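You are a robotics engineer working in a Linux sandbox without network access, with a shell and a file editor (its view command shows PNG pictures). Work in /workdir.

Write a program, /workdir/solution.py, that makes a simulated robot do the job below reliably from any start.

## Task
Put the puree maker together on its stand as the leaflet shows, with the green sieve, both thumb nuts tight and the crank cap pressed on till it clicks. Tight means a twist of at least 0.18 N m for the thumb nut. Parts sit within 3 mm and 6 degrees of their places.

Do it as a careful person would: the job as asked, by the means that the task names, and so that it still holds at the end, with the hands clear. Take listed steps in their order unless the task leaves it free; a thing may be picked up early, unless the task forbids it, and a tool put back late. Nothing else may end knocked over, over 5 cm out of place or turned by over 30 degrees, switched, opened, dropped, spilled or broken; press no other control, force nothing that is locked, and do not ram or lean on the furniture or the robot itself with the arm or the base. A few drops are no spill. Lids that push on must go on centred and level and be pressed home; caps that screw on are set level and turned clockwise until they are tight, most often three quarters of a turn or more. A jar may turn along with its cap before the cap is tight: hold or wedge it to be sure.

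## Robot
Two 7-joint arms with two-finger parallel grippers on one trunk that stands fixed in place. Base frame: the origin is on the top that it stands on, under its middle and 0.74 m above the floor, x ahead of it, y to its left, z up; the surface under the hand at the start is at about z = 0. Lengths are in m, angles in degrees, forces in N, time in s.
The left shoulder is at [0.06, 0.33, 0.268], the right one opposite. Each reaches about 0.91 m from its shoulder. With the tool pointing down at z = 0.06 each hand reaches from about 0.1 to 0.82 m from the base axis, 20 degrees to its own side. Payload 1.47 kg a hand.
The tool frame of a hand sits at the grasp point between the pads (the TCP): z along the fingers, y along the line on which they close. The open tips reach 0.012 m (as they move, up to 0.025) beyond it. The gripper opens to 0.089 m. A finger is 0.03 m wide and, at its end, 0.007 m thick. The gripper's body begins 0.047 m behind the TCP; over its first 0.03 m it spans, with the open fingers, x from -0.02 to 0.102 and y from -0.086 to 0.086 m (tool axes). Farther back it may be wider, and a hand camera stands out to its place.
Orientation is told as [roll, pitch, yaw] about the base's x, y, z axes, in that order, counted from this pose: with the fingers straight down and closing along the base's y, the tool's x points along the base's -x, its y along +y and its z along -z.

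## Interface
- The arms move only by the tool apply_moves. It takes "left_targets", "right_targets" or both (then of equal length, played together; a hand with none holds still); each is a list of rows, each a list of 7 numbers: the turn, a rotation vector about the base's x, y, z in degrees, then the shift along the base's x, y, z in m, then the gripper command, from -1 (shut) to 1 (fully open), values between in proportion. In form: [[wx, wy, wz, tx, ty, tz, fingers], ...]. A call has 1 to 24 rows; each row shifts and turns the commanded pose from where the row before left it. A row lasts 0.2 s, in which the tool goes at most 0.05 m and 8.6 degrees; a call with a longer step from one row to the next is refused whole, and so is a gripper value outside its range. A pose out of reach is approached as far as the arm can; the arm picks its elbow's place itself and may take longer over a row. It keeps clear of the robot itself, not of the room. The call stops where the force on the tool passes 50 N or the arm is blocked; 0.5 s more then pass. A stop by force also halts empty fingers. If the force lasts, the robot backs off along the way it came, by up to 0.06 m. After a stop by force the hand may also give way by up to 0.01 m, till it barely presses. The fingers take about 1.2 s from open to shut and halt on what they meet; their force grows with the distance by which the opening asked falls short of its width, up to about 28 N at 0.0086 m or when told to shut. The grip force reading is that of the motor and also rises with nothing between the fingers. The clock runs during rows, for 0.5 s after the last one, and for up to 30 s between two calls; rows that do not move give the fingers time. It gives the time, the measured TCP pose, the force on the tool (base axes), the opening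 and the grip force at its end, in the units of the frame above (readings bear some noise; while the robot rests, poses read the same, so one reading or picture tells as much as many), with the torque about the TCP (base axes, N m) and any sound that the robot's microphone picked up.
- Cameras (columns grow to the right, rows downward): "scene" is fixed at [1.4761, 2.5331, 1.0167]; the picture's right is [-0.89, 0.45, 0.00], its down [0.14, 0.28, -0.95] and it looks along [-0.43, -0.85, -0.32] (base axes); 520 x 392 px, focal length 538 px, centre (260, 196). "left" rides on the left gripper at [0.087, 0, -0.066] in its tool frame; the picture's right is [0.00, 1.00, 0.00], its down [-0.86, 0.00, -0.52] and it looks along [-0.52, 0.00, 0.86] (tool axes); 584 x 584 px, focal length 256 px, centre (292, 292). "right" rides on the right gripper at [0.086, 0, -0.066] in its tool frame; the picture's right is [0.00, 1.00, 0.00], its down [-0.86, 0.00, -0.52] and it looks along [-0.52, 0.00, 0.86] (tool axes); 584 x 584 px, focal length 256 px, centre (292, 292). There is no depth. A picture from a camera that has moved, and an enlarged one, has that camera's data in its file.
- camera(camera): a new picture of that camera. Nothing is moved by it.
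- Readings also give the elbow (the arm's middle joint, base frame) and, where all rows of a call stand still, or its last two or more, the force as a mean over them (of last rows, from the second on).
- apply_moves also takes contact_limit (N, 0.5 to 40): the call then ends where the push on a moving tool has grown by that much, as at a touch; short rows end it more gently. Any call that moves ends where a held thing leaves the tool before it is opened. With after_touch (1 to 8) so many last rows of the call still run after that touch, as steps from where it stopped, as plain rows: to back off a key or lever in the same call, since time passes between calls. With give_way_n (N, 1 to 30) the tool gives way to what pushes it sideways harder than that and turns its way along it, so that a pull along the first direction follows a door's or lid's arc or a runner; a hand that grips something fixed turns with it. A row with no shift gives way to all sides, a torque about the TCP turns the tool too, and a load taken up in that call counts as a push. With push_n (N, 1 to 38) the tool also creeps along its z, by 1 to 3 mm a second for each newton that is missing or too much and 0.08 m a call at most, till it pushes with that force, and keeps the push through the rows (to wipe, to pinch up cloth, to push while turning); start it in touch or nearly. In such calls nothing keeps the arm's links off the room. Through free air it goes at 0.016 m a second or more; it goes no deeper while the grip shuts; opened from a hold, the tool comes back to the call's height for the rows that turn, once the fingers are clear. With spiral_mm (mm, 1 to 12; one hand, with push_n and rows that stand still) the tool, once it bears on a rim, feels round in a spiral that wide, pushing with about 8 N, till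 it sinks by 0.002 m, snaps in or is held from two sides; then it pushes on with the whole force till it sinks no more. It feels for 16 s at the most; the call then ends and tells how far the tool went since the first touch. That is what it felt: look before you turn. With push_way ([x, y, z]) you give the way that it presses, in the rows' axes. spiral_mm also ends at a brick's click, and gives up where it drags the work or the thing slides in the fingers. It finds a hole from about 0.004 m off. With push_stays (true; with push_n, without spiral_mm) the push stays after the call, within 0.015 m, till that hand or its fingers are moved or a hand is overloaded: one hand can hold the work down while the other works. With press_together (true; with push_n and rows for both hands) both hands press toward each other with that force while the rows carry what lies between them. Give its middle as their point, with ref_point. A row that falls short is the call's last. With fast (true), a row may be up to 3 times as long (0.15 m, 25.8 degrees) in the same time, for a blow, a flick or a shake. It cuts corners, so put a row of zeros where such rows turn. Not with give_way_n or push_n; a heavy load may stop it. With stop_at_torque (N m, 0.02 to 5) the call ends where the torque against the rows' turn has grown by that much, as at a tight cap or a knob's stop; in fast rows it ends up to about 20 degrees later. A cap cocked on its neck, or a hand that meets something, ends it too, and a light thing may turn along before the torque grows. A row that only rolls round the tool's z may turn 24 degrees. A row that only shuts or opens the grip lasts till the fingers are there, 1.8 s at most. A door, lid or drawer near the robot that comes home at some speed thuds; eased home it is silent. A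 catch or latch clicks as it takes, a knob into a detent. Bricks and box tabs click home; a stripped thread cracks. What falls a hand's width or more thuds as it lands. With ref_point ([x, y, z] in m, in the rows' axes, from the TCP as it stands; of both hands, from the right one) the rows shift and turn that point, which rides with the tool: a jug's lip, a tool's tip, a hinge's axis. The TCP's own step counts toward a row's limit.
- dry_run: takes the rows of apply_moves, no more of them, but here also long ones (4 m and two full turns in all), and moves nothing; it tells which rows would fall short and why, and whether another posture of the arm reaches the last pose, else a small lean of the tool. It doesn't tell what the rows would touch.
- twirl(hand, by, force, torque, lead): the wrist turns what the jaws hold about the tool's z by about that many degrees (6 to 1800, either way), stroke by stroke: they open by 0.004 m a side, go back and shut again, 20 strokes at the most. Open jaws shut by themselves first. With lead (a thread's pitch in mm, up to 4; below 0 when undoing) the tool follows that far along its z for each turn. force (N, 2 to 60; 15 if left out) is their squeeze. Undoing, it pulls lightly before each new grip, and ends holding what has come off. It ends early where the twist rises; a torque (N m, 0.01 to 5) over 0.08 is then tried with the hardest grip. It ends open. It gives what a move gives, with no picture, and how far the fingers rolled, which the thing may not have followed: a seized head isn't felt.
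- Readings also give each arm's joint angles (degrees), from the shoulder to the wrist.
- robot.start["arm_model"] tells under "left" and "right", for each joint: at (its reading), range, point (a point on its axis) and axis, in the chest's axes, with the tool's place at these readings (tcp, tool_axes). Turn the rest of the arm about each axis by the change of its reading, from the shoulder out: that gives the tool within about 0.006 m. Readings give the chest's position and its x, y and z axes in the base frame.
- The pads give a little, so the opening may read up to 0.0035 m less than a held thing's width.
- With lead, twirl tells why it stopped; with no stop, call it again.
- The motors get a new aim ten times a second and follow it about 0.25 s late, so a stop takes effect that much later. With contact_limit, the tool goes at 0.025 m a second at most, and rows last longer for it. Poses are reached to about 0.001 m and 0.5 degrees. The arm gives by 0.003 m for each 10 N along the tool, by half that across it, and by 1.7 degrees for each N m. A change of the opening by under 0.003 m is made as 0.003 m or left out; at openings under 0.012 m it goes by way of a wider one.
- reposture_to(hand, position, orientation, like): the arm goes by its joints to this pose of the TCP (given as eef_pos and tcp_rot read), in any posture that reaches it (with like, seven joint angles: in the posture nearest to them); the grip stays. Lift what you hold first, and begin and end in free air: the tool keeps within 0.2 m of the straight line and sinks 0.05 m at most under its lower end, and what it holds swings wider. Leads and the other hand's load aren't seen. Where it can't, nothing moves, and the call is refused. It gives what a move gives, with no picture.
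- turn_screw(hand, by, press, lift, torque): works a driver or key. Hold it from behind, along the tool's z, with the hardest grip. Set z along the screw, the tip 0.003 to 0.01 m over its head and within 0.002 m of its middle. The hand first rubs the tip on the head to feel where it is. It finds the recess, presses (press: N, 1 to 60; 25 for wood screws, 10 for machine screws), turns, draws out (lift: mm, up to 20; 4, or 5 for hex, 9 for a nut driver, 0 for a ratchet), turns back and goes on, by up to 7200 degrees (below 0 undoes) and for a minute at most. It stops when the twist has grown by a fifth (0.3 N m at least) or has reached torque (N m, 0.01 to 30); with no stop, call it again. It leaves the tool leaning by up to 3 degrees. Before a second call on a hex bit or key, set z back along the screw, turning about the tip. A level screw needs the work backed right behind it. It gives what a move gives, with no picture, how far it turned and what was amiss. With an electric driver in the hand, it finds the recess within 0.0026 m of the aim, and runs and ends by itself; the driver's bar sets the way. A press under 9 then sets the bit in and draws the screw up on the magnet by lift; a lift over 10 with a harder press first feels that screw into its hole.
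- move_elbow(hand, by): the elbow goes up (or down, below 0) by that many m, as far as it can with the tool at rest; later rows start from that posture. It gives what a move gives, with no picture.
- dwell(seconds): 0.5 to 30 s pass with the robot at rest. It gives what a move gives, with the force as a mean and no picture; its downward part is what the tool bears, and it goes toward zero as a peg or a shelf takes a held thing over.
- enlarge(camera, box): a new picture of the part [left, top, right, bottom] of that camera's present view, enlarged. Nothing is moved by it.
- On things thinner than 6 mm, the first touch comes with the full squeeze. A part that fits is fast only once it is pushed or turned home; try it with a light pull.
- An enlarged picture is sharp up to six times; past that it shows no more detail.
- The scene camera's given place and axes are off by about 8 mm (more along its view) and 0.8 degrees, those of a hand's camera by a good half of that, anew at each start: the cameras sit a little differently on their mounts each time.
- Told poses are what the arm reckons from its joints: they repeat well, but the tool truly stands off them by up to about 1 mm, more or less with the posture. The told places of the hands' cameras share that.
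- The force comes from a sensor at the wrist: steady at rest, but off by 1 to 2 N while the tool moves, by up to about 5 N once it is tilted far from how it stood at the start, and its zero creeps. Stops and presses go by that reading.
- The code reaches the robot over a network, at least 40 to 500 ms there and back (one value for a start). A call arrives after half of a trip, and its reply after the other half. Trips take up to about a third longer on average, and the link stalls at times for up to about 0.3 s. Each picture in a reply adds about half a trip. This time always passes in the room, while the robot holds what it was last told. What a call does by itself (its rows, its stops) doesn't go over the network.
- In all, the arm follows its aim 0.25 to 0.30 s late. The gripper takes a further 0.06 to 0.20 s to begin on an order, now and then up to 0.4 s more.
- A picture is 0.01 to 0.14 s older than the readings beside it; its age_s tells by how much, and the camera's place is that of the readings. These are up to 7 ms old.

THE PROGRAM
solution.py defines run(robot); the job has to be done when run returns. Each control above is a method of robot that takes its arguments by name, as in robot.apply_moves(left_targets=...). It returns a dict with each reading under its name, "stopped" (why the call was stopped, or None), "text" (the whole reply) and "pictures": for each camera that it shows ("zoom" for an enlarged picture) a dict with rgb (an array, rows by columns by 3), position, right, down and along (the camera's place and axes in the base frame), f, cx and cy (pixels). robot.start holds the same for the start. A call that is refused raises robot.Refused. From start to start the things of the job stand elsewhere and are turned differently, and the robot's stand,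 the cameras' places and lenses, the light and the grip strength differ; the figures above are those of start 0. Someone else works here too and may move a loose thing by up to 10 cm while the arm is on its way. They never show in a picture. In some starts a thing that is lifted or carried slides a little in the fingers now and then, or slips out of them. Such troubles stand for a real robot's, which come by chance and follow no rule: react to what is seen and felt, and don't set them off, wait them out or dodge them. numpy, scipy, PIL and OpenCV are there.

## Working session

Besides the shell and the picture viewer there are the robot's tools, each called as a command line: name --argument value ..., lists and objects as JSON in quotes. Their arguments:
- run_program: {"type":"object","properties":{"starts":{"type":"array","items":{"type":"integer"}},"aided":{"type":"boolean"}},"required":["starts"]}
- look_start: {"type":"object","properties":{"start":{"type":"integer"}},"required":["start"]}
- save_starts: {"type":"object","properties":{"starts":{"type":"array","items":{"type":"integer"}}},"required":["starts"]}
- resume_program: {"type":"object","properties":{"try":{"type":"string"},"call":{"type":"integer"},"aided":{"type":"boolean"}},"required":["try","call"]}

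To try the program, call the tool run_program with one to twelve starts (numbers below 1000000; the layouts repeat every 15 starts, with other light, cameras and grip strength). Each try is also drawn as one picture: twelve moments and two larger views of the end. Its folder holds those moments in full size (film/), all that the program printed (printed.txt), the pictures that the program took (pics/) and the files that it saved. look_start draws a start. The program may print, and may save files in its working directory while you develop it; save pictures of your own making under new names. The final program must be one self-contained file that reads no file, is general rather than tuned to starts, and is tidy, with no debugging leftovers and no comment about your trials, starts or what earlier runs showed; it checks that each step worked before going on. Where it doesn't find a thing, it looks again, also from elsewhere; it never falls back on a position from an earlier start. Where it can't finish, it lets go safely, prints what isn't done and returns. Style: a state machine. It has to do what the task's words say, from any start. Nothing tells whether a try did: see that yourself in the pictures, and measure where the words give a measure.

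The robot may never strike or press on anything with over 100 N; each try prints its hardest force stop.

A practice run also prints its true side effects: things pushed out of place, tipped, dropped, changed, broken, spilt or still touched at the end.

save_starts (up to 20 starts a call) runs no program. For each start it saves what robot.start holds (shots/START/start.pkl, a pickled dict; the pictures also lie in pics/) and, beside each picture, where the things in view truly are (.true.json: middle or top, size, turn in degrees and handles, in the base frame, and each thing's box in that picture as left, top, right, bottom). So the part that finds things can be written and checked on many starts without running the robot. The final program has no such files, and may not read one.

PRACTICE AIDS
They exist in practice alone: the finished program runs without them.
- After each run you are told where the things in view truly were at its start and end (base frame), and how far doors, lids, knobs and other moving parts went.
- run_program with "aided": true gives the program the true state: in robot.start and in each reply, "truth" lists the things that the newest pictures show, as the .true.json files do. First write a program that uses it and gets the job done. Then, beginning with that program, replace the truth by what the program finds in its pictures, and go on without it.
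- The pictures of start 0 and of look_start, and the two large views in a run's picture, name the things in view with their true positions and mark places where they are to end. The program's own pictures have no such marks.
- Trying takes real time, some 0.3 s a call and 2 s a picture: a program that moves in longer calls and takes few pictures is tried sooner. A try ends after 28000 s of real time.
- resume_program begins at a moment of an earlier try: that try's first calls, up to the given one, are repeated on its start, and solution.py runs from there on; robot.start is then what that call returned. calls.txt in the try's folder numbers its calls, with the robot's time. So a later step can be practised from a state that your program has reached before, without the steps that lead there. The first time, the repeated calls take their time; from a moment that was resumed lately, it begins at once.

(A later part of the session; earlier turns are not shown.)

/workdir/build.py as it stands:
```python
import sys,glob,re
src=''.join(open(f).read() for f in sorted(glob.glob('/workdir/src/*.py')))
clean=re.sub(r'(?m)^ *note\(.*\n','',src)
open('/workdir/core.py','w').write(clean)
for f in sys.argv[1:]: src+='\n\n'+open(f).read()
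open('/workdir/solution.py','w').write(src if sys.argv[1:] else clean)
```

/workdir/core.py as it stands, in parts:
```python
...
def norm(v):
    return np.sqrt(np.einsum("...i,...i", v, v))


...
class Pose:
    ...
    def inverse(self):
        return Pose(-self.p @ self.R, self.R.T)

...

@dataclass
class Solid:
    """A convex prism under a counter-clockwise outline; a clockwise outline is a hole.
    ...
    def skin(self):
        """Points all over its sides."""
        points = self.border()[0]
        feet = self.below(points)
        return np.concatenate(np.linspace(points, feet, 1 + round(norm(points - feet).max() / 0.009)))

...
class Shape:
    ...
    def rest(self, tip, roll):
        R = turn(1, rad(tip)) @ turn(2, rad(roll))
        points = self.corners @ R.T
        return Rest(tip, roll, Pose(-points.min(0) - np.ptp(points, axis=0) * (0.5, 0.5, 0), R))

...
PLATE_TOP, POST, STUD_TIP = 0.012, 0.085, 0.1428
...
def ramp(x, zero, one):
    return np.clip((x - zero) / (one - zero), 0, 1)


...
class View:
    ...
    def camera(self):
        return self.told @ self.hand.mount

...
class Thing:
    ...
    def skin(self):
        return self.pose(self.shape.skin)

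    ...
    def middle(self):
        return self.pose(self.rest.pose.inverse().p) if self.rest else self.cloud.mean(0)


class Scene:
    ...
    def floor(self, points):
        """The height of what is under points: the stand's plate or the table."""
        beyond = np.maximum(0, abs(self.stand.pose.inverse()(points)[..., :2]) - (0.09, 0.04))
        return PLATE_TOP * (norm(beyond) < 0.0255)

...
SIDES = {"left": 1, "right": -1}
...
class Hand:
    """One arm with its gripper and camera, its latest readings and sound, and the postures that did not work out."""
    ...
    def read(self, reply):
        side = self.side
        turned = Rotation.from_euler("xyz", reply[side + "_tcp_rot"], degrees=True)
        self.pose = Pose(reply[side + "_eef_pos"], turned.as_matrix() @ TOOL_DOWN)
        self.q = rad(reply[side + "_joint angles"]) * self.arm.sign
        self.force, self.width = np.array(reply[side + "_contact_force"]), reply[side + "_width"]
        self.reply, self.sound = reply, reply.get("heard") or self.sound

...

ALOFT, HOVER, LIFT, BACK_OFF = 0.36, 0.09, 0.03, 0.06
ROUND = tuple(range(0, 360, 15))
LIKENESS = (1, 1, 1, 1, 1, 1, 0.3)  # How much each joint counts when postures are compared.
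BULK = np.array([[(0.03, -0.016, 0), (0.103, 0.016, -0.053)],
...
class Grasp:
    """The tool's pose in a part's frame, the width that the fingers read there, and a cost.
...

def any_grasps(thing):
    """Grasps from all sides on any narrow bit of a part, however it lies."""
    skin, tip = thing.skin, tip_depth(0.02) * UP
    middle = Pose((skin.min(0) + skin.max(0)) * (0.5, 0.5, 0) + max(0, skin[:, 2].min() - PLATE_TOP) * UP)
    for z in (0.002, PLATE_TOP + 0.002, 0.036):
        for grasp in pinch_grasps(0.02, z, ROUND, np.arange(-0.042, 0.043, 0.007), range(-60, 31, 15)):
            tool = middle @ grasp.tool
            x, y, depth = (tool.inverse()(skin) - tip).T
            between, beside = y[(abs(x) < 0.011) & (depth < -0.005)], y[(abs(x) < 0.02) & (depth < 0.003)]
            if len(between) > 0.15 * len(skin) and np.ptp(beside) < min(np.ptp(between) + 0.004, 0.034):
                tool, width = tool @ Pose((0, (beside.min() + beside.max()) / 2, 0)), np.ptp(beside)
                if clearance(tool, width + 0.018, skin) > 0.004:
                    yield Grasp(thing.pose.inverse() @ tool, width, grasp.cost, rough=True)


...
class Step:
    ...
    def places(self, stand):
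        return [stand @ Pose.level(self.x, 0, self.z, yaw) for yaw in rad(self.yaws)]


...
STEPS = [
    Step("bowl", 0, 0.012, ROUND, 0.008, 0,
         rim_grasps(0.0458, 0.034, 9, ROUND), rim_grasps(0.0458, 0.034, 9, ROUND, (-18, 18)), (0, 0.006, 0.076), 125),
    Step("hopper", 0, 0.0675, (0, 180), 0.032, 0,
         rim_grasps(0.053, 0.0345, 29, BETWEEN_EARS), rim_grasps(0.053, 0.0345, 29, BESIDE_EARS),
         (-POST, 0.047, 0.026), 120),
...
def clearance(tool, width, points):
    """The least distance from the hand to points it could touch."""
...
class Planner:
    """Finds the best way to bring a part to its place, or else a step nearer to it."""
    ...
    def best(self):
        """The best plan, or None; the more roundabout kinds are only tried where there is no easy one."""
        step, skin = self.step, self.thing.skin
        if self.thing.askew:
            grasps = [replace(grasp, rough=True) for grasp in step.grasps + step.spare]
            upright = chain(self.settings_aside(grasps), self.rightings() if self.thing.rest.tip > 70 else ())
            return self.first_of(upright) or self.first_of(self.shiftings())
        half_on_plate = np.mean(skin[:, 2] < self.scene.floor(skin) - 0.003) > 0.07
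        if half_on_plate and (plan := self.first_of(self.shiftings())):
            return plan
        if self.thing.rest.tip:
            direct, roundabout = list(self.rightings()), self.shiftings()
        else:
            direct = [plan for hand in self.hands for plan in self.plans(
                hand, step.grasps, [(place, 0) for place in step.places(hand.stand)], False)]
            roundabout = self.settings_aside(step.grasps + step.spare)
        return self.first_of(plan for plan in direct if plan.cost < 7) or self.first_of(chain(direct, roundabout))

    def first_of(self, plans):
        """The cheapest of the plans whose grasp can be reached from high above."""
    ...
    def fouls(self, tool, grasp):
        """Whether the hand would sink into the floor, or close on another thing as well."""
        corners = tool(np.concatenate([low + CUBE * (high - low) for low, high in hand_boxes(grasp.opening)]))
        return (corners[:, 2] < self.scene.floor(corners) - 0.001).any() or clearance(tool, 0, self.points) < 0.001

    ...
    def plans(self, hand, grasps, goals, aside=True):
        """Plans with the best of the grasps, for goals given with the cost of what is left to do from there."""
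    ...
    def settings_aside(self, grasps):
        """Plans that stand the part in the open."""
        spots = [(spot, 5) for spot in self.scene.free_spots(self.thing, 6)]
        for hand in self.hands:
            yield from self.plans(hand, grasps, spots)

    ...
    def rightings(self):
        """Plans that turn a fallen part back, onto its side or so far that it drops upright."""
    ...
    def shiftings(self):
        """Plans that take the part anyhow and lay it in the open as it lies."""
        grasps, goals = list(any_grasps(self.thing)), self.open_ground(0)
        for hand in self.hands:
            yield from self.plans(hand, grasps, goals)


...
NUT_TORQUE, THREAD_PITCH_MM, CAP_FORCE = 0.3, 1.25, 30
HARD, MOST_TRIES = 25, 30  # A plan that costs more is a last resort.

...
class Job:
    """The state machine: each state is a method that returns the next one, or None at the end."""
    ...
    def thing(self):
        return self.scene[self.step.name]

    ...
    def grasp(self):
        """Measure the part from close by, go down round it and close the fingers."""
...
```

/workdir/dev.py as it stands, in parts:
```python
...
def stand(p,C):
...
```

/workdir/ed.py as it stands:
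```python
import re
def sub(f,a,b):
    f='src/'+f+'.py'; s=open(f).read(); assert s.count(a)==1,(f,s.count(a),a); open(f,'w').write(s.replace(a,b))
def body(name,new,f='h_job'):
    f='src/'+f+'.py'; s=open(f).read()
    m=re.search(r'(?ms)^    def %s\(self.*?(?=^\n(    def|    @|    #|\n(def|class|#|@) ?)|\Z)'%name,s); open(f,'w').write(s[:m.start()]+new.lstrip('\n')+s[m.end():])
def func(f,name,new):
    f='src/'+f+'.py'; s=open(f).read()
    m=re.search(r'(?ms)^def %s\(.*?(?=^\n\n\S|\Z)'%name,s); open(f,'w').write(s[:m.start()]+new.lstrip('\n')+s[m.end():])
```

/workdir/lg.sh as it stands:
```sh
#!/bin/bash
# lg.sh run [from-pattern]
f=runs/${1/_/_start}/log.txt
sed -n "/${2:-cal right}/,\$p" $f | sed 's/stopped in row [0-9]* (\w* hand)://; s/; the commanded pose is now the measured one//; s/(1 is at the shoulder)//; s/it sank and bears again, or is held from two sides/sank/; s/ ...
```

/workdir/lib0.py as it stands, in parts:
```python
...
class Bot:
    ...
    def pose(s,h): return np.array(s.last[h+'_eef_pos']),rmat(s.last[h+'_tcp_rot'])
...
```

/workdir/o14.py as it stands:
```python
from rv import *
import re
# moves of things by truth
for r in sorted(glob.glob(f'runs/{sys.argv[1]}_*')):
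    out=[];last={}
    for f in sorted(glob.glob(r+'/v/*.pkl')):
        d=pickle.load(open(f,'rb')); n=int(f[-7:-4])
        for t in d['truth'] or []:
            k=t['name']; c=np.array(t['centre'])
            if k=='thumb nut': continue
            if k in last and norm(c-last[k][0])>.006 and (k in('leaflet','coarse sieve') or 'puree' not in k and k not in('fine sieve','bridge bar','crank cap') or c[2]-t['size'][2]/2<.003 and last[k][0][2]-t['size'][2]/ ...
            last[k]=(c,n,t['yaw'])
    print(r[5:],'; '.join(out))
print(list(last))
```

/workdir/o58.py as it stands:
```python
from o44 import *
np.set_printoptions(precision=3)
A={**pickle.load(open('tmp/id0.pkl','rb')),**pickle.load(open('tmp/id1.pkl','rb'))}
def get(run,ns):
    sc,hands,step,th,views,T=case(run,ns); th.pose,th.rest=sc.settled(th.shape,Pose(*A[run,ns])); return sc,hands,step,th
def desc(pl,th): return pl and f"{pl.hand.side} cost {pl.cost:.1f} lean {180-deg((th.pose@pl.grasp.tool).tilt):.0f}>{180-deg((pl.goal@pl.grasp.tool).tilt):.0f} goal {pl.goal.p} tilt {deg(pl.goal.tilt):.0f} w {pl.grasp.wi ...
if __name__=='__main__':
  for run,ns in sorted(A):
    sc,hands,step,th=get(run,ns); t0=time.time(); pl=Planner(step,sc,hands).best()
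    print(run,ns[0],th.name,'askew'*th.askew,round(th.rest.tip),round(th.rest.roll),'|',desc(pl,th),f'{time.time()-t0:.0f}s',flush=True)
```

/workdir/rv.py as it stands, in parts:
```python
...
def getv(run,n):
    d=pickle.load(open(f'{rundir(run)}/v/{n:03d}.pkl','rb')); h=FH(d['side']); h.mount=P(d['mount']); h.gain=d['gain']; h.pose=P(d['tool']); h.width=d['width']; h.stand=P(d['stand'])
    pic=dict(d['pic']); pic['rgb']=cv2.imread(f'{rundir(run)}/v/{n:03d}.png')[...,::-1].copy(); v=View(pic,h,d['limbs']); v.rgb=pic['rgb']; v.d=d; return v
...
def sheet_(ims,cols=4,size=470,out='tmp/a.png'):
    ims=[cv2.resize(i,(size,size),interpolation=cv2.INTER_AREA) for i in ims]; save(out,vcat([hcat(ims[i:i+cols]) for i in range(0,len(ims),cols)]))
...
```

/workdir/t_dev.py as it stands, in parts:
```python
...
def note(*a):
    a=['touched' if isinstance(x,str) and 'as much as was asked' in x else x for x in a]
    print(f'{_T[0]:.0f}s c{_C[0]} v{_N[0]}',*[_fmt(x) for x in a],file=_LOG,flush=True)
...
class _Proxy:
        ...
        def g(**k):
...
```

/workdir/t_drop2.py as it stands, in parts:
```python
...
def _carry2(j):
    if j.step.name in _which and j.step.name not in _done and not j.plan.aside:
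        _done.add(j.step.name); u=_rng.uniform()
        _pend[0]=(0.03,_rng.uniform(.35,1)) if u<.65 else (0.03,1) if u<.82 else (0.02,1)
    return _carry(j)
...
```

```bash
cd /workdir && export OMP_NUM_THREADS=1; python3 - <<'E'
from ed import *
sub('g_plan','for z in (0.002, PLATE_TOP + 0.002, 0.036):','for z in np.arange(0.002, 0.045, PLATE_TOP / 2):')
E
python3 build.py t_dev.py; python3 o58.py | grep -v "bowl\|sieve\|hopper"; python3 - <<'E'
from o58 import *
ims=[getv('026_134',55).rgb,getv('026_136',61).rgb,getv('027_142',107).rgb,getv('027_145',100).rgb]
sheet_(ims,4,470)
E
```

```text
026_134 55 paddle  111 20 | right cost 6.6 lean 0>0 goal [ 0.235 -0.144  0.034] tilt 111 w 0.030 6s
026_135 69 bridge bar askew 12 85 | left cost 16.5 lean 26>24 goal [0.54 0.3  0.  ] tilt 0 w 0.016 0s
026_136 61 bridge bar  175 0 | right cost 12.0 lean 0>0 goal [ 0.16  -0.     0.017] tilt 175 w 0.025 1s
027_142 99 crank askew 102 1 | right cost 16.5 lean 78>24 goal [0.3  0.14 0.  ] tilt 0 w 0.025 0s
027_142 107 crank askew 88 -48 | None 3s
027_143 64 paddle askew 99 -105 | right cost 13.3 lean 15>15 goal [ 0.359 -0.061  0.037] tilt 99 w 0.016 3s
027_144 79 paddle askew 113 -64 | right cost 1.7 lean 30>60 goal [0.52  0.158 0.024] tilt 23 w 0.011 0s
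027_144 95 paddle askew 114 70 | left cost 1.3 lean 30>60 goal [0.262 0.001 0.025] tilt 24 w 0.011 1s
027_145 100 crank askew 32 -64 | None 3s
027_146 118 crank askew 84 -4 | right cost 6.5 lean 0>0 goal [0.341 0.022 0.061] tilt 84 w 0.017 22s
027_148 53 paddle askew 95 -97 | right cost 19.8 lean 30>60 goal [ 0.339 -0.141  0.018] tilt 5 w 0.011 0s
027_150 73 paddle askew 85 146 | left cost 6.8 lean 0>0 goal [ 0.249 -0.049  0.034] tilt 85 w 0.012 6s
```

View /workdir/tmp/a.png

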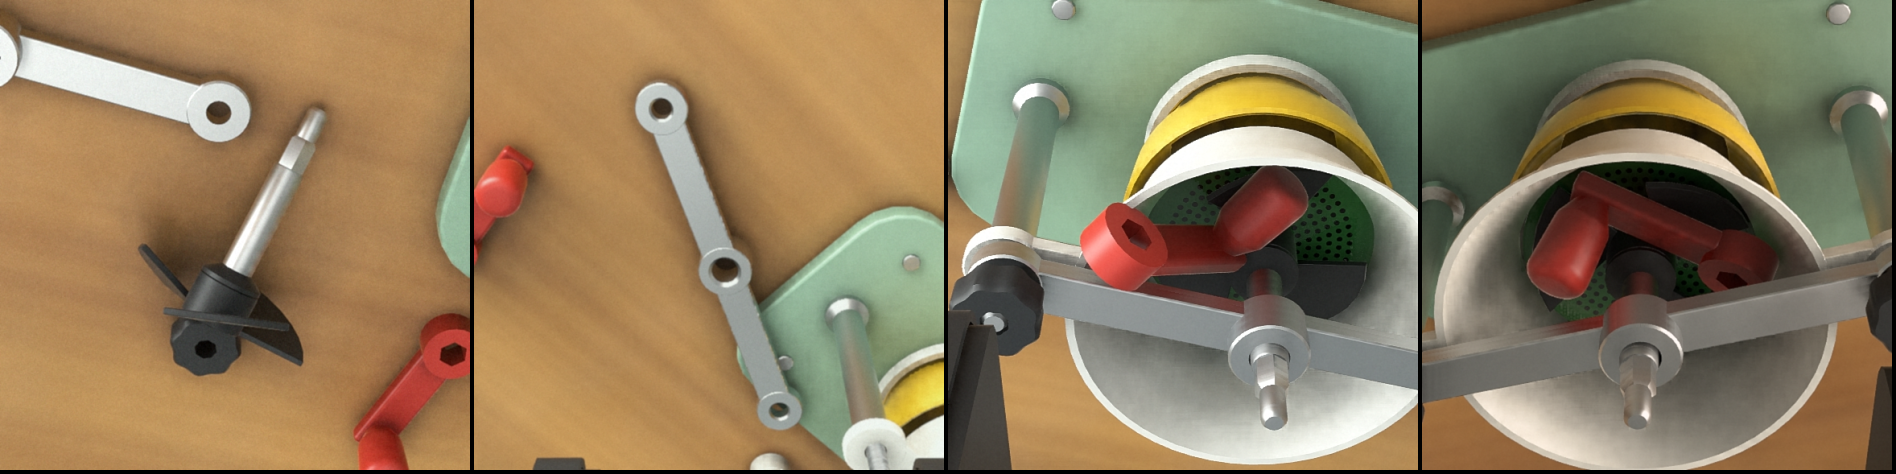

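```bash
cd /workdir && export OMP_NUM_THREADS=1; cat > tmp/t.py <<'E'
import sys; sys.path.insert(0,'.')
from o58 import *
import core
src=open('src/g_plan.py').read(); src=src[src.index('def any_grasps'):src.index('@dataclass\nclass Step')]
for bite,allow in ((.15,.018),(.15,.010),(.07,.018),(.07,.010)):
  exec(src.replace('0.15 * len',f'{bite} * len').replace('width + 0.018, skin) > 0.004',f'width + {allow}, skin) > 0.003'),core.__dict__)
  core.Grasp.opening=property(lambda s:s.width+allow)
  for key in (('027_142',(107,108,109)),('027_145',(100,101,102)),('027_142',(99,100,101)),('027_143',(64,65,66)),('027_148',(53,54,55))):
    sc,hands,step,th=get(*key); pl=Planner(step,sc,hands); t0=time.time(); G=list(core.any_grasps(th))
    cl=np.array([0 if pl.fouls(th.pose@g.tool,g) else clearance(th.pose@g.tool,g.opening,pl.points) for g in G])
    print(bite,allow,key[0],len(G),np.sort(cl)[::-1][:4]*1000,(cl>.003).sum(),f'{time.time()-t0:.0f}s')
E
python3 tmp/t.py
```

```text
0.15 0.018 027_142 1022 [0. 0. 0. 0.] 0 2s
0.15 0.018 027_145 1410 [0. 0. 0. 0.] 0 2s
0.15 0.018 027_142 3069 [14.302 14.302 13.917 13.917] 51 3s
0.15 0.018 027_143 326 [8.166 8.166 6.303 6.303] 6 1s
0.15 0.018 027_148 371 [10.161 10.161  8.849  8.849] 24 1s
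0.15 0.01 027_142 1022 [0. 0. 0. 0.] 0 1s
0.15 0.01 027_145 1408 [0. 0. 0. 0.] 0 2s
0.15 0.01 027_142 3065 [14.003 14.003 12.669 12.669] 58 2s
0.15 0.01 027_143 322 [7.253 7.253 6.811 6.811] 10 1s
0.15 0.01 027_148 371 [13.58  13.58  10.428 10.428] 30 1s
0.07 0.018 027_142 1737 [0.706 0.706 0.619 0.41 ] 0 2s
0.07 0.018 027_145 1950 [0. 0. 0. 0.] 0 2s
0.07 0.018 027_142 3775 [18.257 18.257 14.302 14.302] 94 3s
0.07 0.018 027_143 546 [15.351 15.351 13.08  13.08 ] 40 1s
0.07 0.018 027_148 646 [14.47  14.47  14.112 14.112] 104 1s
0.07 0.01 027_142 1737 [0.083 0.083 0.    0.   ] 0 2s
0.07 0.01 027_145 1948 [0. 0. 0. 0.] 0 2s
0.07 0.01 027_142 3769 [15.9   15.9   14.003 14.003] 105 3s
0.07 0.01 027_143 542 [17.988 17.988 14.912 14.912] 50 1s
0.07 0.01 027_148 646 [16.528 16.528 16.501 16.501] 112 1s
```

```bash
cd /workdir && export OMP_NUM_THREADS=1; python3 - <<'E'
from ed import *
sub('g_plan','for z in np.arange(0.002, 0.045, PLATE_TOP / 2):','for z in np.arange(0.002, skin[:, 2].max() - middle.p[2] - 0.006, PLATE_TOP / 2):')
E
python3 build.py t_dev.py; sed -i "s/,('027_142',(99,100,101)),('027_143',(64,65,66)),('027_148',(53,54,55))//; s/((.15,.018),(.15,.010),(.07,.018),(.07,.010))/((.15,.018),(.07,.018),(.07,.010),(.04,.010))/" tmp/t.py; python3 tmp/t.py; python3 - <<'E'
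from o58 import *
for key in (('027_142',(107,108,109)),('027_145',(100,101,102))):
    sc,hands,step,th=get(*key); S=sc.stand.pose.inverse(); print(S(th.pose([(0,0,.006),(.052,0,.007),(.052,0,.04)])))
E
```

```text
0.15 0.018 027_142 1022 [0. 0. 0. 0.] 0 2s
0.15 0.018 027_145 1410 [0. 0. 0. 0.] 0 2s
0.07 0.018 027_142 2065 [11.297 11.297 10.765 10.765] 22 2s
0.07 0.018 027_145 1950 [0. 0. 0. 0.] 0 2s
0.07 0.01 027_142 2065 [11.946 11.946  9.697  9.697] 16 2s
0.07 0.01 027_145 1948 [0. 0. 0. 0.] 0 2s
0.04 0.01 027_142 2420 [13.583 13.583 12.059 12.059] 42 2s
0.04 0.01 027_145 2044 [0. 0. 0. 0.] 0 2s
[[ 0.051 -0.026  0.128]
 [ 0.015 -0.011  0.094]
 [ 0.001 -0.041  0.095]]
[[ 0.033  0.001  0.098]
 [-0.01   0.029  0.087]
 [-0.024  0.019  0.115]]
```

```bash
cd /workdir && export OMP_NUM_THREADS=1; python3 - <<'E'
from ed import *
sub('g_plan','''            if len(between) > 0.15 * len(skin) and np.ptp(beside) < min(np.ptp(between) + 0.004, 0.034):''','''            bite = len(between) / len(skin)
            if bite > 0.07 and np.ptp(beside) < min(np.ptp(between) + 0.004, 0.034):''')
sub('g_plan','''width, grasp.cost, rough=True)''','''width, grasp.cost + 6 * ramp(bite, 0.2, 0.07), rough=True)''')
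sub('g_plan','''            upright = chain(self.settings_aside(grasps), self.rightings() if self.thing.rest.tip > 70 else ())
            return self.first_of(upright) or self.first_of(self.shiftings())
        half_on_plate = np.mean(skin[:, 2] < self.scene.floor(skin) - 0.003) > 0.07
        if half_on_plate and (plan := self.first_of(self.shiftings())):
            return plan
        if self.thing.rest.tip:
            direct, roundabout = list(self.rightings()), self.shiftings()
        else:
            direct = [plan for hand in self.hands for plan in self.plans(
                hand, step.grasps, [(place, 0) for place in step.places(hand.stand)], False)]
            roundabout = self.settings_aside(step.grasps + step.spare)
        return self.first_of(plan for plan in direct if plan.cost < 7) or self.first_of(chain(direct, roundabout))
''','''            direct = [*self.settings_aside(grasps), *(self.rightings() if self.thing.rest.tip > 70 else ())]
            easy, roundabout = 12 if skin[:, 2].min() > 2 * PLATE_TOP else HARD, self.shiftings()
        elif np.mean(skin[:, 2] < self.scene.floor(skin) - 0.003) > 0.07 and (plan := self.first_of(self.shiftings())):
            return plan  # It lies half on the stand's plate.
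        elif self.thing.rest.tip:
            direct, easy, roundabout = list(self.rightings()), 7, self.shiftings()
        else:
            direct = [plan for hand in self.hands for plan in self.plans(
                hand, step.grasps, [(place, 0) for place in step.places(hand.stand)], False)]
            easy, roundabout = 7, self.settings_aside(step.grasps + step.spare)
        return self.first_of(plan for plan in direct if plan.cost < easy) or self.first_of(chain(direct, roundabout))
''')
sub('g_plan','ALOFT, HOVER, LIFT, BACK_OFF = 0.36, 0.09, 0.03, 0.06\n','ALOFT, HOVER, LIFT, BACK_OFF = 0.36, 0.09, 0.03, 0.06\nHARD = 25  # A plan that costs more is a last resort.\n')
sub('h_job','HARD, MOST_TRIES = 25, 30  # A plan that costs more is a last resort.','MOST_TRIES = 30')
E
python3 build.py t_dev.py; python3 o58.py; cat t_probe.py | head -5; sed -n 90,106p runs/027_start149/calls.txt; sed -n 84,92p runs/027_start153/calls.txt
```

```text
026_131 26 bowl askew 8 -13 | left cost 5.1 lean 17>9 goal [0.44 0.34 0.  ] tilt 0 w 0.005 2s
026_132 58 green sieve askew 24 167 | right cost 7.2 lean 11>13 goal [0.28 0.02 0.  ] tilt 0 w 0.013 2s
026_134 55 paddle  111 20 | right cost 6.8 lean 0>0 goal [ 0.235 -0.144  0.034] tilt 111 w 0.030 7s
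026_135 69 bridge bar askew 12 85 | left cost 16.5 lean 26>24 goal [0.54 0.3  0.  ] tilt 0 w 0.016 2s
026_136 61 bridge bar  175 0 | right cost 11.3 lean 0>0 goal [ 0.16  -0.     0.017] tilt 175 w 0.025 2s
026_139 32 bowl askew 70 -65 | right cost 13.9 lean 59>20 goal [ 0.58 -0.34  0.  ] tilt 0 w 0.005 2s
027_142 99 crank askew 102 1 | right cost 6.5 lean 0>0 goal [0.234 0.046 0.068] tilt 102 w 0.024 27s
027_142 107 crank askew 88 -48 | right cost 14.0 lean 0>0 goal [ 0.121 -0.06   0.046] tilt 88 w 0.026 11s
027_143 64 paddle askew 99 -105 | right cost 10.3 lean 0>0 goal [ 0.359 -0.141  0.037] tilt 99 w 0.016 12s
027_144 79 paddle askew 113 -64 | right cost 1.7 lean 30>60 goal [0.52  0.158 0.024] tilt 23 w 0.011 0s
027_144 95 paddle askew 114 70 | left cost 1.3 lean 30>60 goal [0.262 0.001 0.025] tilt 24 w 0.011 1s
027_145 100 crank askew 32 -64 | None 4s
027_146 118 crank askew 84 -4 | right cost 6.5 lean 0>0 goal [ 0.261 -0.058  0.061] tilt 84 w 0.015 39s
027_148 53 paddle askew 95 -97 | right cost 8.6 lean 0>0 goal [ 0.379 -0.022  0.035] tilt 95 w 0.017 12s
027_149 27 bowl  180 0 | left cost 4.6 lean 45>80 goal [0.3   0.465 0.044] tilt 55 w 0.076 1s
027_150 73 paddle askew 85 146 | left cost 8.7 lean 0>0 goal [ 0.249 -0.049  0.034] tilt 85 w 0.012 9s
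027_153 27 hopper  180 0 | left cost 1.4 lean 30>90 goal [0.235 0.5   0.078] tilt 60 w 0.026 0s
import re,pickle
def run(robot):
    j=Job(robot); L,R=j.hands; res=[]
    def probe(h,centre,th,yaw,lean,tag,z=0.03):
        out=np.array([np.cos(th),np.sin(th),0]); c=np.r_[centre,z]
90 173.9 s apply_moves
91 175.1 s apply_moves
92 175.3 s enlarge
93 176.1 s dry_run
94 181.3 s apply_moves
95 182.7 s apply_moves
96 183.9 s apply_moves
97 185.3 s apply_moves
98 188.5 s apply_moves
99 189.9 s apply_moves
100 191.4 s apply_moves
101 192.7 s apply_moves
102 192.9 s dry_run
103 194.9 s apply_moves
104 195.2 s camera
105 198.2 s reposture_to
106 198.5 s enlarge
84 133.4 s apply_moves
85 134.7 s apply_moves
86 136.2 s apply_moves
87 137.2 s apply_moves
88 140.4 s apply_moves
89 141.7 s apply_moves
90 143.4 s apply_moves
91 144.5 s apply_moves
92 144.7 s dry_run
```

```bash
cd /workdir && export OMP_NUM_THREADS=1; cat > t_skip.py <<'E'
NM={'green sieve':'fine sieve','first thumb nut':'thumb nut','second thumb nut':'thumb nut','bowl':'puree bowl','hopper':'puree hopper','paddle':'puree paddle','crank':'puree crank'}
_TR={}
_lk=Hand.look
def _lk2(h,*a,**k):
    v=_lk(h,*a,**k); j=_JOB[0]
    for t in j.robot.truth or []: _TR[t['name']]=t
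    if _watch[0] and j.todo:
        T=[t for t in j.robot.truth or [] if t['name']==NM.get(j.step.name,j.step.name)]; _watch[0]-=1
        if T: _watch[0]=0; note('  TRUTH',[(h.stand.inverse()(t['centre']),t['tilt']) for t in T])
    return v
Hand.look=_lk2; _watch=[0]
_ex=Job.examine
def _ex2(j):
    _watch[0]=3; return _ex(j)
Job.examine=_ex2
def early_steps(scene,hands):
    j=_JOB[0]; first=None
    for s in STEPS[:4]:
        t=_TR.get(NM[s.name])
        if t and t['tilt']<3 and norm(np.array(t['centre'][:2])-scene.stand.pose.p[:2])<.01:
            scene[s.name].pose=s.places(scene.stand.pose)[0]; scene[s.name].mounted=True; j.todo.pop(0)
        else: first=s; break
    _next=Job.next_step
    def _n2(j):
        if j.step.name==first.name and j.step.yaws: return None
        return _next(j)
    Job.next_step=_n2
    return []
E
python3 build.py t_dev.py t_skip.py
```

```text
(no output)
```

resume_program --try "027_start149" --call 104 --aided true

```text
start 149: the program crashed; ended at 195 s after 0 calls; force stops 0; side effects: none; picture: runs/028_start149/film.png
truly, at the start (base frame, m): puree bowl middle [0.376, 0.413, 0.026], turned -156.0 degrees; puree hopper middle [0.552, 0.262, 0.025], turned -132.0 degrees; fine sieve middle [0.46, 0.522, 0.009], turned -10.0 degrees; puree paddle middle [0.18, -0.155, 0.044], turned -133.0 degrees; bridge bar middle [0.117, -0.024, 0.008], turned 43.0 degrees; puree crank middle [0.325, 0.041, 0.02], turned -63.0 degrees; thumb nut middle [0.264, 0.306, 0.009], turned 9.0 degrees; thumb nut middle [0.397, 0.133, 0.009], turned 10.0 degrees; crank cap middle [0.157, 0.164, 0.01], turned -20.0 degrees; leaflet middle [0.555, -0.033, 0.133], turned -129.0 degrees
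truly, at the end (base frame, m): puree bowl middle [0.393, 0.005, 0.03], turned -41.0 degrees; puree hopper middle [0.552, 0.262, 0.025], turned -132.0 degrees; fine sieve middle [0.46, 0.522, 0.009], turned -10.0 degrees; puree paddle middle [0.18, -0.155, 0.044], turned -133.0 degrees; bridge bar middle [0.117, -0.024, 0.008], turned 43.0 degrees; puree crank middle [0.324, 0.041, 0.02], turned -65.0 degrees; thumb nut middle [0.262, -0.019, 0.009], turned -1.0 degrees; thumb nut middle [0.395, 0.127, 0.012], turned 6.0 degrees; crank cap middle [0.157, 0.164, 0.01], turned -20.0 degrees; leaflet middle [0.555, -0.033, 0.133], turned -129.0 degrees
Traceback (most recent call last):
  File "solution.py", line 1950, in run
    _JOB[0]=Job(_Proxy(robot))
            ~~~^^^^^^^^^^^^^^^
  File "solution.py", line 1427, in __init__
    self.hands += [Hand(robot, side, self.hands) for side in SIDES]
                   ~~~~^^^^^^^^^^^^^^^^^^^^^^^^^
  File "solution.py", line 916, in __init__
    self.first_picture = robot.start["pictures"][side]
                         ~~~~~~~~~~~~~~~~~~~~~~~^^^^^^
KeyError: 'right'
```

resume_program --try "027_start153" --call 94 --aided true

```text
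start 153: the program crashed; ended at 147 s after 0 calls; force stops 0; side effects: none; picture: runs/029_start153/film.png
truly, at the start (base frame, m): puree bowl middle [0.196, 0.412, 0.026], turned -168.0 degrees; puree hopper middle [0.374, 0.412, 0.025], turned -89.0 degrees; fine sieve middle [0.08, 0.591, 0.009], turned -35.0 degrees; puree paddle middle [0.401, 0.241, 0.044], turned -13.0 degrees; bridge bar middle [0.052, 0.168, 0.008], turned 38.0 degrees; puree crank middle [0.277, -0.106, 0.02], turned 47.0 degrees; thumb nut middle [0.364, 0.164, 0.009], turned -13.0 degrees; thumb nut middle [0.274, 0.066, 0.009], turned 15.0 degrees; crank cap middle [0.136, 0.028, 0.01], turned -124.0 degrees; coarse sieve middle [0.32, 0.615, 0.009], turned -90.0 degrees; leaflet middle [0.589, 0.151, 0.133], turned -94.0 degrees
truly, at the end (base frame, m): puree bowl middle [0.229, 0.205, 0.038], turned 141.0 degrees; puree hopper middle [0.393, 0.171, 0.029], turned -92.0 degrees; fine sieve middle [0.08, 0.591, 0.009], turned -35.0 degrees; puree paddle middle [0.412, 0.263, 0.048], turned 9.0 degrees; bridge bar middle [0.052, 0.168, 0.008], turned 38.0 degrees; puree crank middle [0.277, -0.106, 0.02], turned 47.0 degrees; thumb nut middle [0.39, 0.15, 0.009], turned 50.0 degrees; thumb nut middle [0.274, 0.066, 0.009], turned 15.0 degrees; crank cap middle [0.136, 0.028, 0.01], turned -124.0 degrees; leaflet middle [0.589, 0.151, 0.133], turned -94.0 degrees
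Traceback (most recent call last):
  File "solution.py", line 1950, in run
    _JOB[0]=Job(_Proxy(robot))
            ~~~^^^^^^^^^^^^^^^
  File "solution.py", line 1427, in __init__
    self.hands += [Hand(robot, side, self.hands) for side in SIDES]
                   ~~~~^^^^^^^^^^^^^^^^^^^^^^^^^
  File "solution.py", line 916, in __init__
    self.first_picture = robot.start["pictures"][side]
                         ~~~~~~~~~~~~~~~~~~~~~~~^^^^^^
KeyError: 'right'
```

```bash
cd /workdir && export OMP_NUM_THREADS=1; cat >> t_skip.py <<'E'
_run=run
def run(robot):
    st=robot.start
    for s in SIDES: st.setdefault('pictures',{})[s]=robot.camera(camera=s)['pictures'][s]
    _run(robot)
E
python3 build.py t_dev.py t_skip.py
```

```text
(no output)
```

resume_program --try "027_start149" --call 104 --aided true

```text
start 149: the program ran to its end; ended at 557 s after 180 calls; force stops 0; side effects: none; picture: runs/030_start149/film.png
truly, at the start (base frame, m): puree bowl middle [0.376, 0.413, 0.026], turned -156.0 degrees; puree hopper middle [0.552, 0.262, 0.025], turned -132.0 degrees; fine sieve middle [0.46, 0.522, 0.009], turned -10.0 degrees; puree paddle middle [0.18, -0.155, 0.044], turned -133.0 degrees; bridge bar middle [0.117, -0.024, 0.008], turned 43.0 degrees; puree crank middle [0.325, 0.041, 0.02], turned -63.0 degrees; thumb nut middle [0.264, 0.306, 0.009], turned 9.0 degrees; thumb nut middle [0.397, 0.133, 0.009], turned 10.0 degrees; crank cap middle [0.157, 0.164, 0.01], turned -20.0 degrees; leaflet middle [0.555, -0.033, 0.133], turned -129.0 degrees
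truly, at the end (base frame, m): puree bowl middle [0.309, 0.195, 0.038], turned -75.0 degrees; puree hopper middle [0.551, 0.265, 0.025], turned -137.0 degrees; fine sieve middle [0.46, 0.522, 0.009], turned -10.0 degrees; puree paddle middle [0.18, -0.155, 0.044], turned -133.0 degrees; bridge bar middle [0.117, -0.024, 0.008], turned 43.0 degrees; puree crank middle [0.323, 0.041, 0.02], turned -66.0 degrees; thumb nut middle [0.262, -0.019, 0.009], turned -1.0 degrees; thumb nut middle [0.395, 0.127, 0.012], turned 6.0 degrees; crank cap middle [0.157, 0.164, 0.01], turned -20.0 degrees
Not done: bowl, hopper, green sieve, paddle, bridge bar, first thumb nut, second thumb nut, crank, crank cap.
```

resume_program --try "027_start153" --call 94 --aided true

```text
start 153: the program ran to its end; ended at 502 s after 164 calls; force stops 0; side effects: none; picture: runs/031_start153/film.png
truly, at the start (base frame, m): puree bowl middle [0.196, 0.412, 0.026], turned -168.0 degrees; puree hopper middle [0.374, 0.412, 0.025], turned -89.0 degrees; fine sieve middle [0.08, 0.591, 0.009], turned -35.0 degrees; puree paddle middle [0.401, 0.241, 0.044], turned -13.0 degrees; bridge bar middle [0.052, 0.168, 0.008], turned 38.0 degrees; puree crank middle [0.277, -0.106, 0.02], turned 47.0 degrees; thumb nut middle [0.364, 0.164, 0.009], turned -13.0 degrees; thumb nut middle [0.274, 0.066, 0.009], turned 15.0 degrees; crank cap middle [0.136, 0.028, 0.01], turned -124.0 degrees; coarse sieve middle [0.32, 0.615, 0.009], turned -90.0 degrees; leaflet middle [0.589, 0.151, 0.133], turned -94.0 degrees
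truly, at the end (base frame, m): puree bowl middle [0.229, 0.205, 0.038], turned 141.0 degrees; puree hopper middle [0.23, 0.206, 0.093], turned 90.0 degrees; fine sieve middle [0.08, 0.591, 0.009], turned -35.0 degrees; puree paddle middle [0.434, 0.266, 0.044], turned 8.0 degrees; bridge bar middle [0.052, 0.168, 0.008], turned 38.0 degrees; puree crank middle [0.277, -0.106, 0.02], turned 47.0 degrees; thumb nut middle [0.39, 0.15, 0.009], turned 50.0 degrees; thumb nut middle [0.274, 0.066, 0.009], turned 15.0 degrees; crank cap middle [0.136, 0.028, 0.01], turned -124.0 degrees
Not done: hopper, green sieve, paddle, bridge bar, first thumb nut, second thumb nut, crank, crank cap.
```

```bash
cd /workdir && ./lg.sh 030_149 "BOWL" 170 | head -30; echo; ./lg.sh 031_153 "HOPPER" 170 | head -36; python3 o14.py 030 | head -1; python3 o14.py 031 | head -1
```

```text
296s c51 v15 BOWL right cost 0.29  0 [64 21 -13 120 -4 45 40] [81 35 -10 96 -4 52 15] ()
299s c55 v16   hover [-0.69 2.1] 0.0000 0.13
299s c55 v16   shun pick
307s c60 v17 BOWL right cost 0.32  0 [54 25 -6 113 -2 51 -115] [73 45 -5 77 -2 65 -125] ()
307s c62 v17    * dry right hand would fall short: row 19 (row 19: the arm is stretched; short by 0.011 m and 0.0 degrees; no clear posture reaches the last pose from her
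307s c63 v17    * dry right hand would fall short: row 19 (row 19: the arm is stretched; short by 0.011 m and 0.0 degrees; no clear posture reaches the last pose from her
307s c79 v17   shun place
329s c85 v18 BOWL left cost 0.41  0 [-67 24 15 116 2 47 140] [-42 -4 10 149 4 44 100] ()
333s c89 v19   hover [-0.76 1.9] 0.00 0.06
336s c92 v20   search 0 [0.39 0.01 0.0520]
340s c94 v21   TRUTH (([0.07 0.19 0.0300], 175))
347s c98 v23   askew 0.68 0.16 [0.39 0.00 0.04] 67.7
347s c98 v23   match 0.79
347s c98 v23   EXAMINE 3  180 0 [0.39 0.01 0.0520] 0.00
363s c100 v23 BOWL left cost 4.4 FALLEN 180.0 55.0 lean 45.0 0.0760 [0.30 0.47 0.04] [-120 34 60 136 36 28 60] [106 57 -47 119 -5 88 140]
373s c105 v23   TURN 0.0813
381s c110 v23    * reposture_to stopped (left hand): the held thing left the tool {'heard': 'thud'}
428s c129 v26   askew 0.46 0.37 [0.23 0.29 0.04] 54.1
428s c129 v26   search 2 None
450s c133 v28   askew 0.92 0.40 [0.54 0.27 0.04] 14.7
450s c133 v28   search 2 None
476s c139 v31   search 3 [0.53 0.16 0.0520]
478s c141 v32   TRUTH (([-0.12 0.18 0.0260], 0))
493s c148 v34   askew 1.8 0.76 [0.52 0.15 0.03] 0.88
493s c148 v34   EXAMINE 3  0 0 [0.52 0.15 0.00] 149.9
520s c154 v35 BOWL left cost 0.52  0 [-38 11 11 137 9 25 40] [-42 -5 6 150 6 43 -70] ()
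524s c158 v36   hover [-0.36 -1.1] 0.00 0.42
530s c161 v37   down [0.08 1.0] -0.0000 0.64
534s c164 v38   held 0.0054 0.84 [-0.31 1.6 -1.1] [1.1 -0.53 1.1] 2
541s c167 v38   carried True 0.0700 [29 -7 -29 -2 -7 8 5]

229s c47 v15 HOPPER left cost 4.6  0 [-1 26 -17 114 -7 67 -115] [-9 -11 -5 147 -15 71 -110] (MOVED hopper)
244s c53 v16 HOPPER right cost 5.9 aside 0 [85 25 -26 133 -3 -3 -65] [55 58 14 68 6 29 -125] ()
248s c57 v17   hover [-0.44 1.3] 2.8 0.10
248s c57 v17   shun pick
256s c62 v18 HOPPER right cost 6.6 aside 0 [85 25 -26 133 -3 -3 115] [59 53 13 79 5 23 60] (MOVED hopper)
272s c68 v19 HOPPER left cost 5.3 aside 0 [-46 29 13 107 1 72 105] [9 24 4 115 5 70 100] (MOVED second thumb nut)
286s c74 v20 HOPPER right cost 5.9 aside 0 [87 23 -28 138 2 -5 110] [59 53 13 79 5 23 60] ()
290s c78 v21   hover [2.7 -0.22] -5.2 0.09
292s c81 v22   search 0 [0.39 0.17 0.0500]
307s c87 v23   TRUTH (([0.03 0.16 0.0290], 177))
317s c91 v25   askew 1.8 0.71 [0.39 0.17 0.02] 177.1
317s c91 v25   EXAMINE 3  180 0 [0.39 0.17 0.0500] 0.00
339s c94 v25 HOPPER left cost 1.2 FALLEN 180.0 60.0 lean 60.0 0.0260 [0.34 0.46 0.08] [-86 54 38 97 7 85 -140] [36 29 -2 98 -9 113 -10]
348s c99 v25   TURN 0.0248
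371s c114 v26   reposture left 0 0.30 [40.0 52.0 -7.0 28.0 -16.0 158.0 -25.0] [83.0 -25.0 -52.0 108.0 -20.0 88.0 -145.0]
376s c116 v27   search 1 [0.36 0.47 0.00]
384s c118 v28   TRUTH (([-0.27 0.13 0.0250], 0))
393s c122 v30   askew 2.0 0.76 [0.36 0.47 0.04] 0.14
393s c122 v30   EXAMINE 3  0 0 [0.36 0.47 0.00] -132.8
409s c125 v31 HOPPER left cost 0.63  0 [1 16 7 128 17 61 115] [-9 -11 -5 147 -15 71 70] ()
412s c129 v32   hover [-0.22 1.5] 0.32 0.71
417s c132 v33   down [0.09 0.59] -0.24 0.66
420s c135 v34   held 0.0045 0.65 [-0.47 1.9 -0.07] [-0.83 -1.6 2.4] 94
426s c137 v34   carried True 0.03 [-15 -10 15 -9 4 17 -10]
426s c138 v35   held 0.0045 0.69 [-0.33 -0.16 0.04] [0.30 -1.1 1.3] 94
431s c140 v35   touch [0.17 -0.04 32.9] [-0.20 -0.10 -0.10]
441s c141 v35    * apply_moves  sank {'the left': [0.0029, 0.0001, -0.0053]}
442s c142 v35   SPIRAL [3.7 -0.14 25.2] [0.20 0.50 1.2]
459s c143 v35    * apply_moves  {'the left': [0.0031, 0.0, -0.0047]}
460s c144 v35   SPIRAL [7.0 -0.14 20.1] [0.30 1.3 0.20]
463s c146 v36   held 0.0045 0.66 [2.4 0.42 -0.39] [-0.49 2.7 -0.04] 94
468s c148 v36   touch [0.17 0.10 32.8] [0.10 0.10 -1.00]
484s c149 v36    * apply_moves  sank {'the left': [0.0009, -0.0025, -0.0394]}
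485s c150 v36   SPIRAL [1.4 -2.3 -7.9] [-0.20 0.10 0.70]
485s c151 v37   held 0.0045 0.67 [-2.3 0.55 -0.73] [-0.45 0.46 -2.2] 94
489s c154 v38   check [-0.40 -5.2 -1.7] [-1.4 0.58 -2.0] 0.70
030_start149 
031_start153 
```

```bash
cd /workdir && export OMP_NUM_THREADS=1; sed -e "s/^_which=.*/_which=set(_rng.choice(_names[:4],2,replace=False))|set(_rng.choice(_names[4:7],1))|{'crank'}|set(['crank cap'][:int(_rng.uniform()<.7)])/" -e "s/_pend\[0\]=(0.03,_rng.uniform(.35,1)) if u<.65 else (0.03,1) if u<.82 else (0.02,1)/_pend[0]=(0.03,_rng.uniform(.15,.95)) if u<.88 else (0.03,1) if u<.94 else (0.02,1)/" t_drop2.py > t_drop3.py; diff t_drop2.py t_drop3.py | grep '^>' ; python3 build.py t_dev.py t_drop3.py; cp -r src tmp/src_v10
```

```text
> _which=set(_rng.choice(_names[:4],2,replace=False))|set(_rng.choice(_names[4:7],1))|{'crank'}|set(['crank cap'][:int(_rng.uniform()<.7)])
>         _pend[0]=(0.03,_rng.uniform(.15,.95)) if u<.88 else (0.03,1) if u<.94 else (0.02,1)
```

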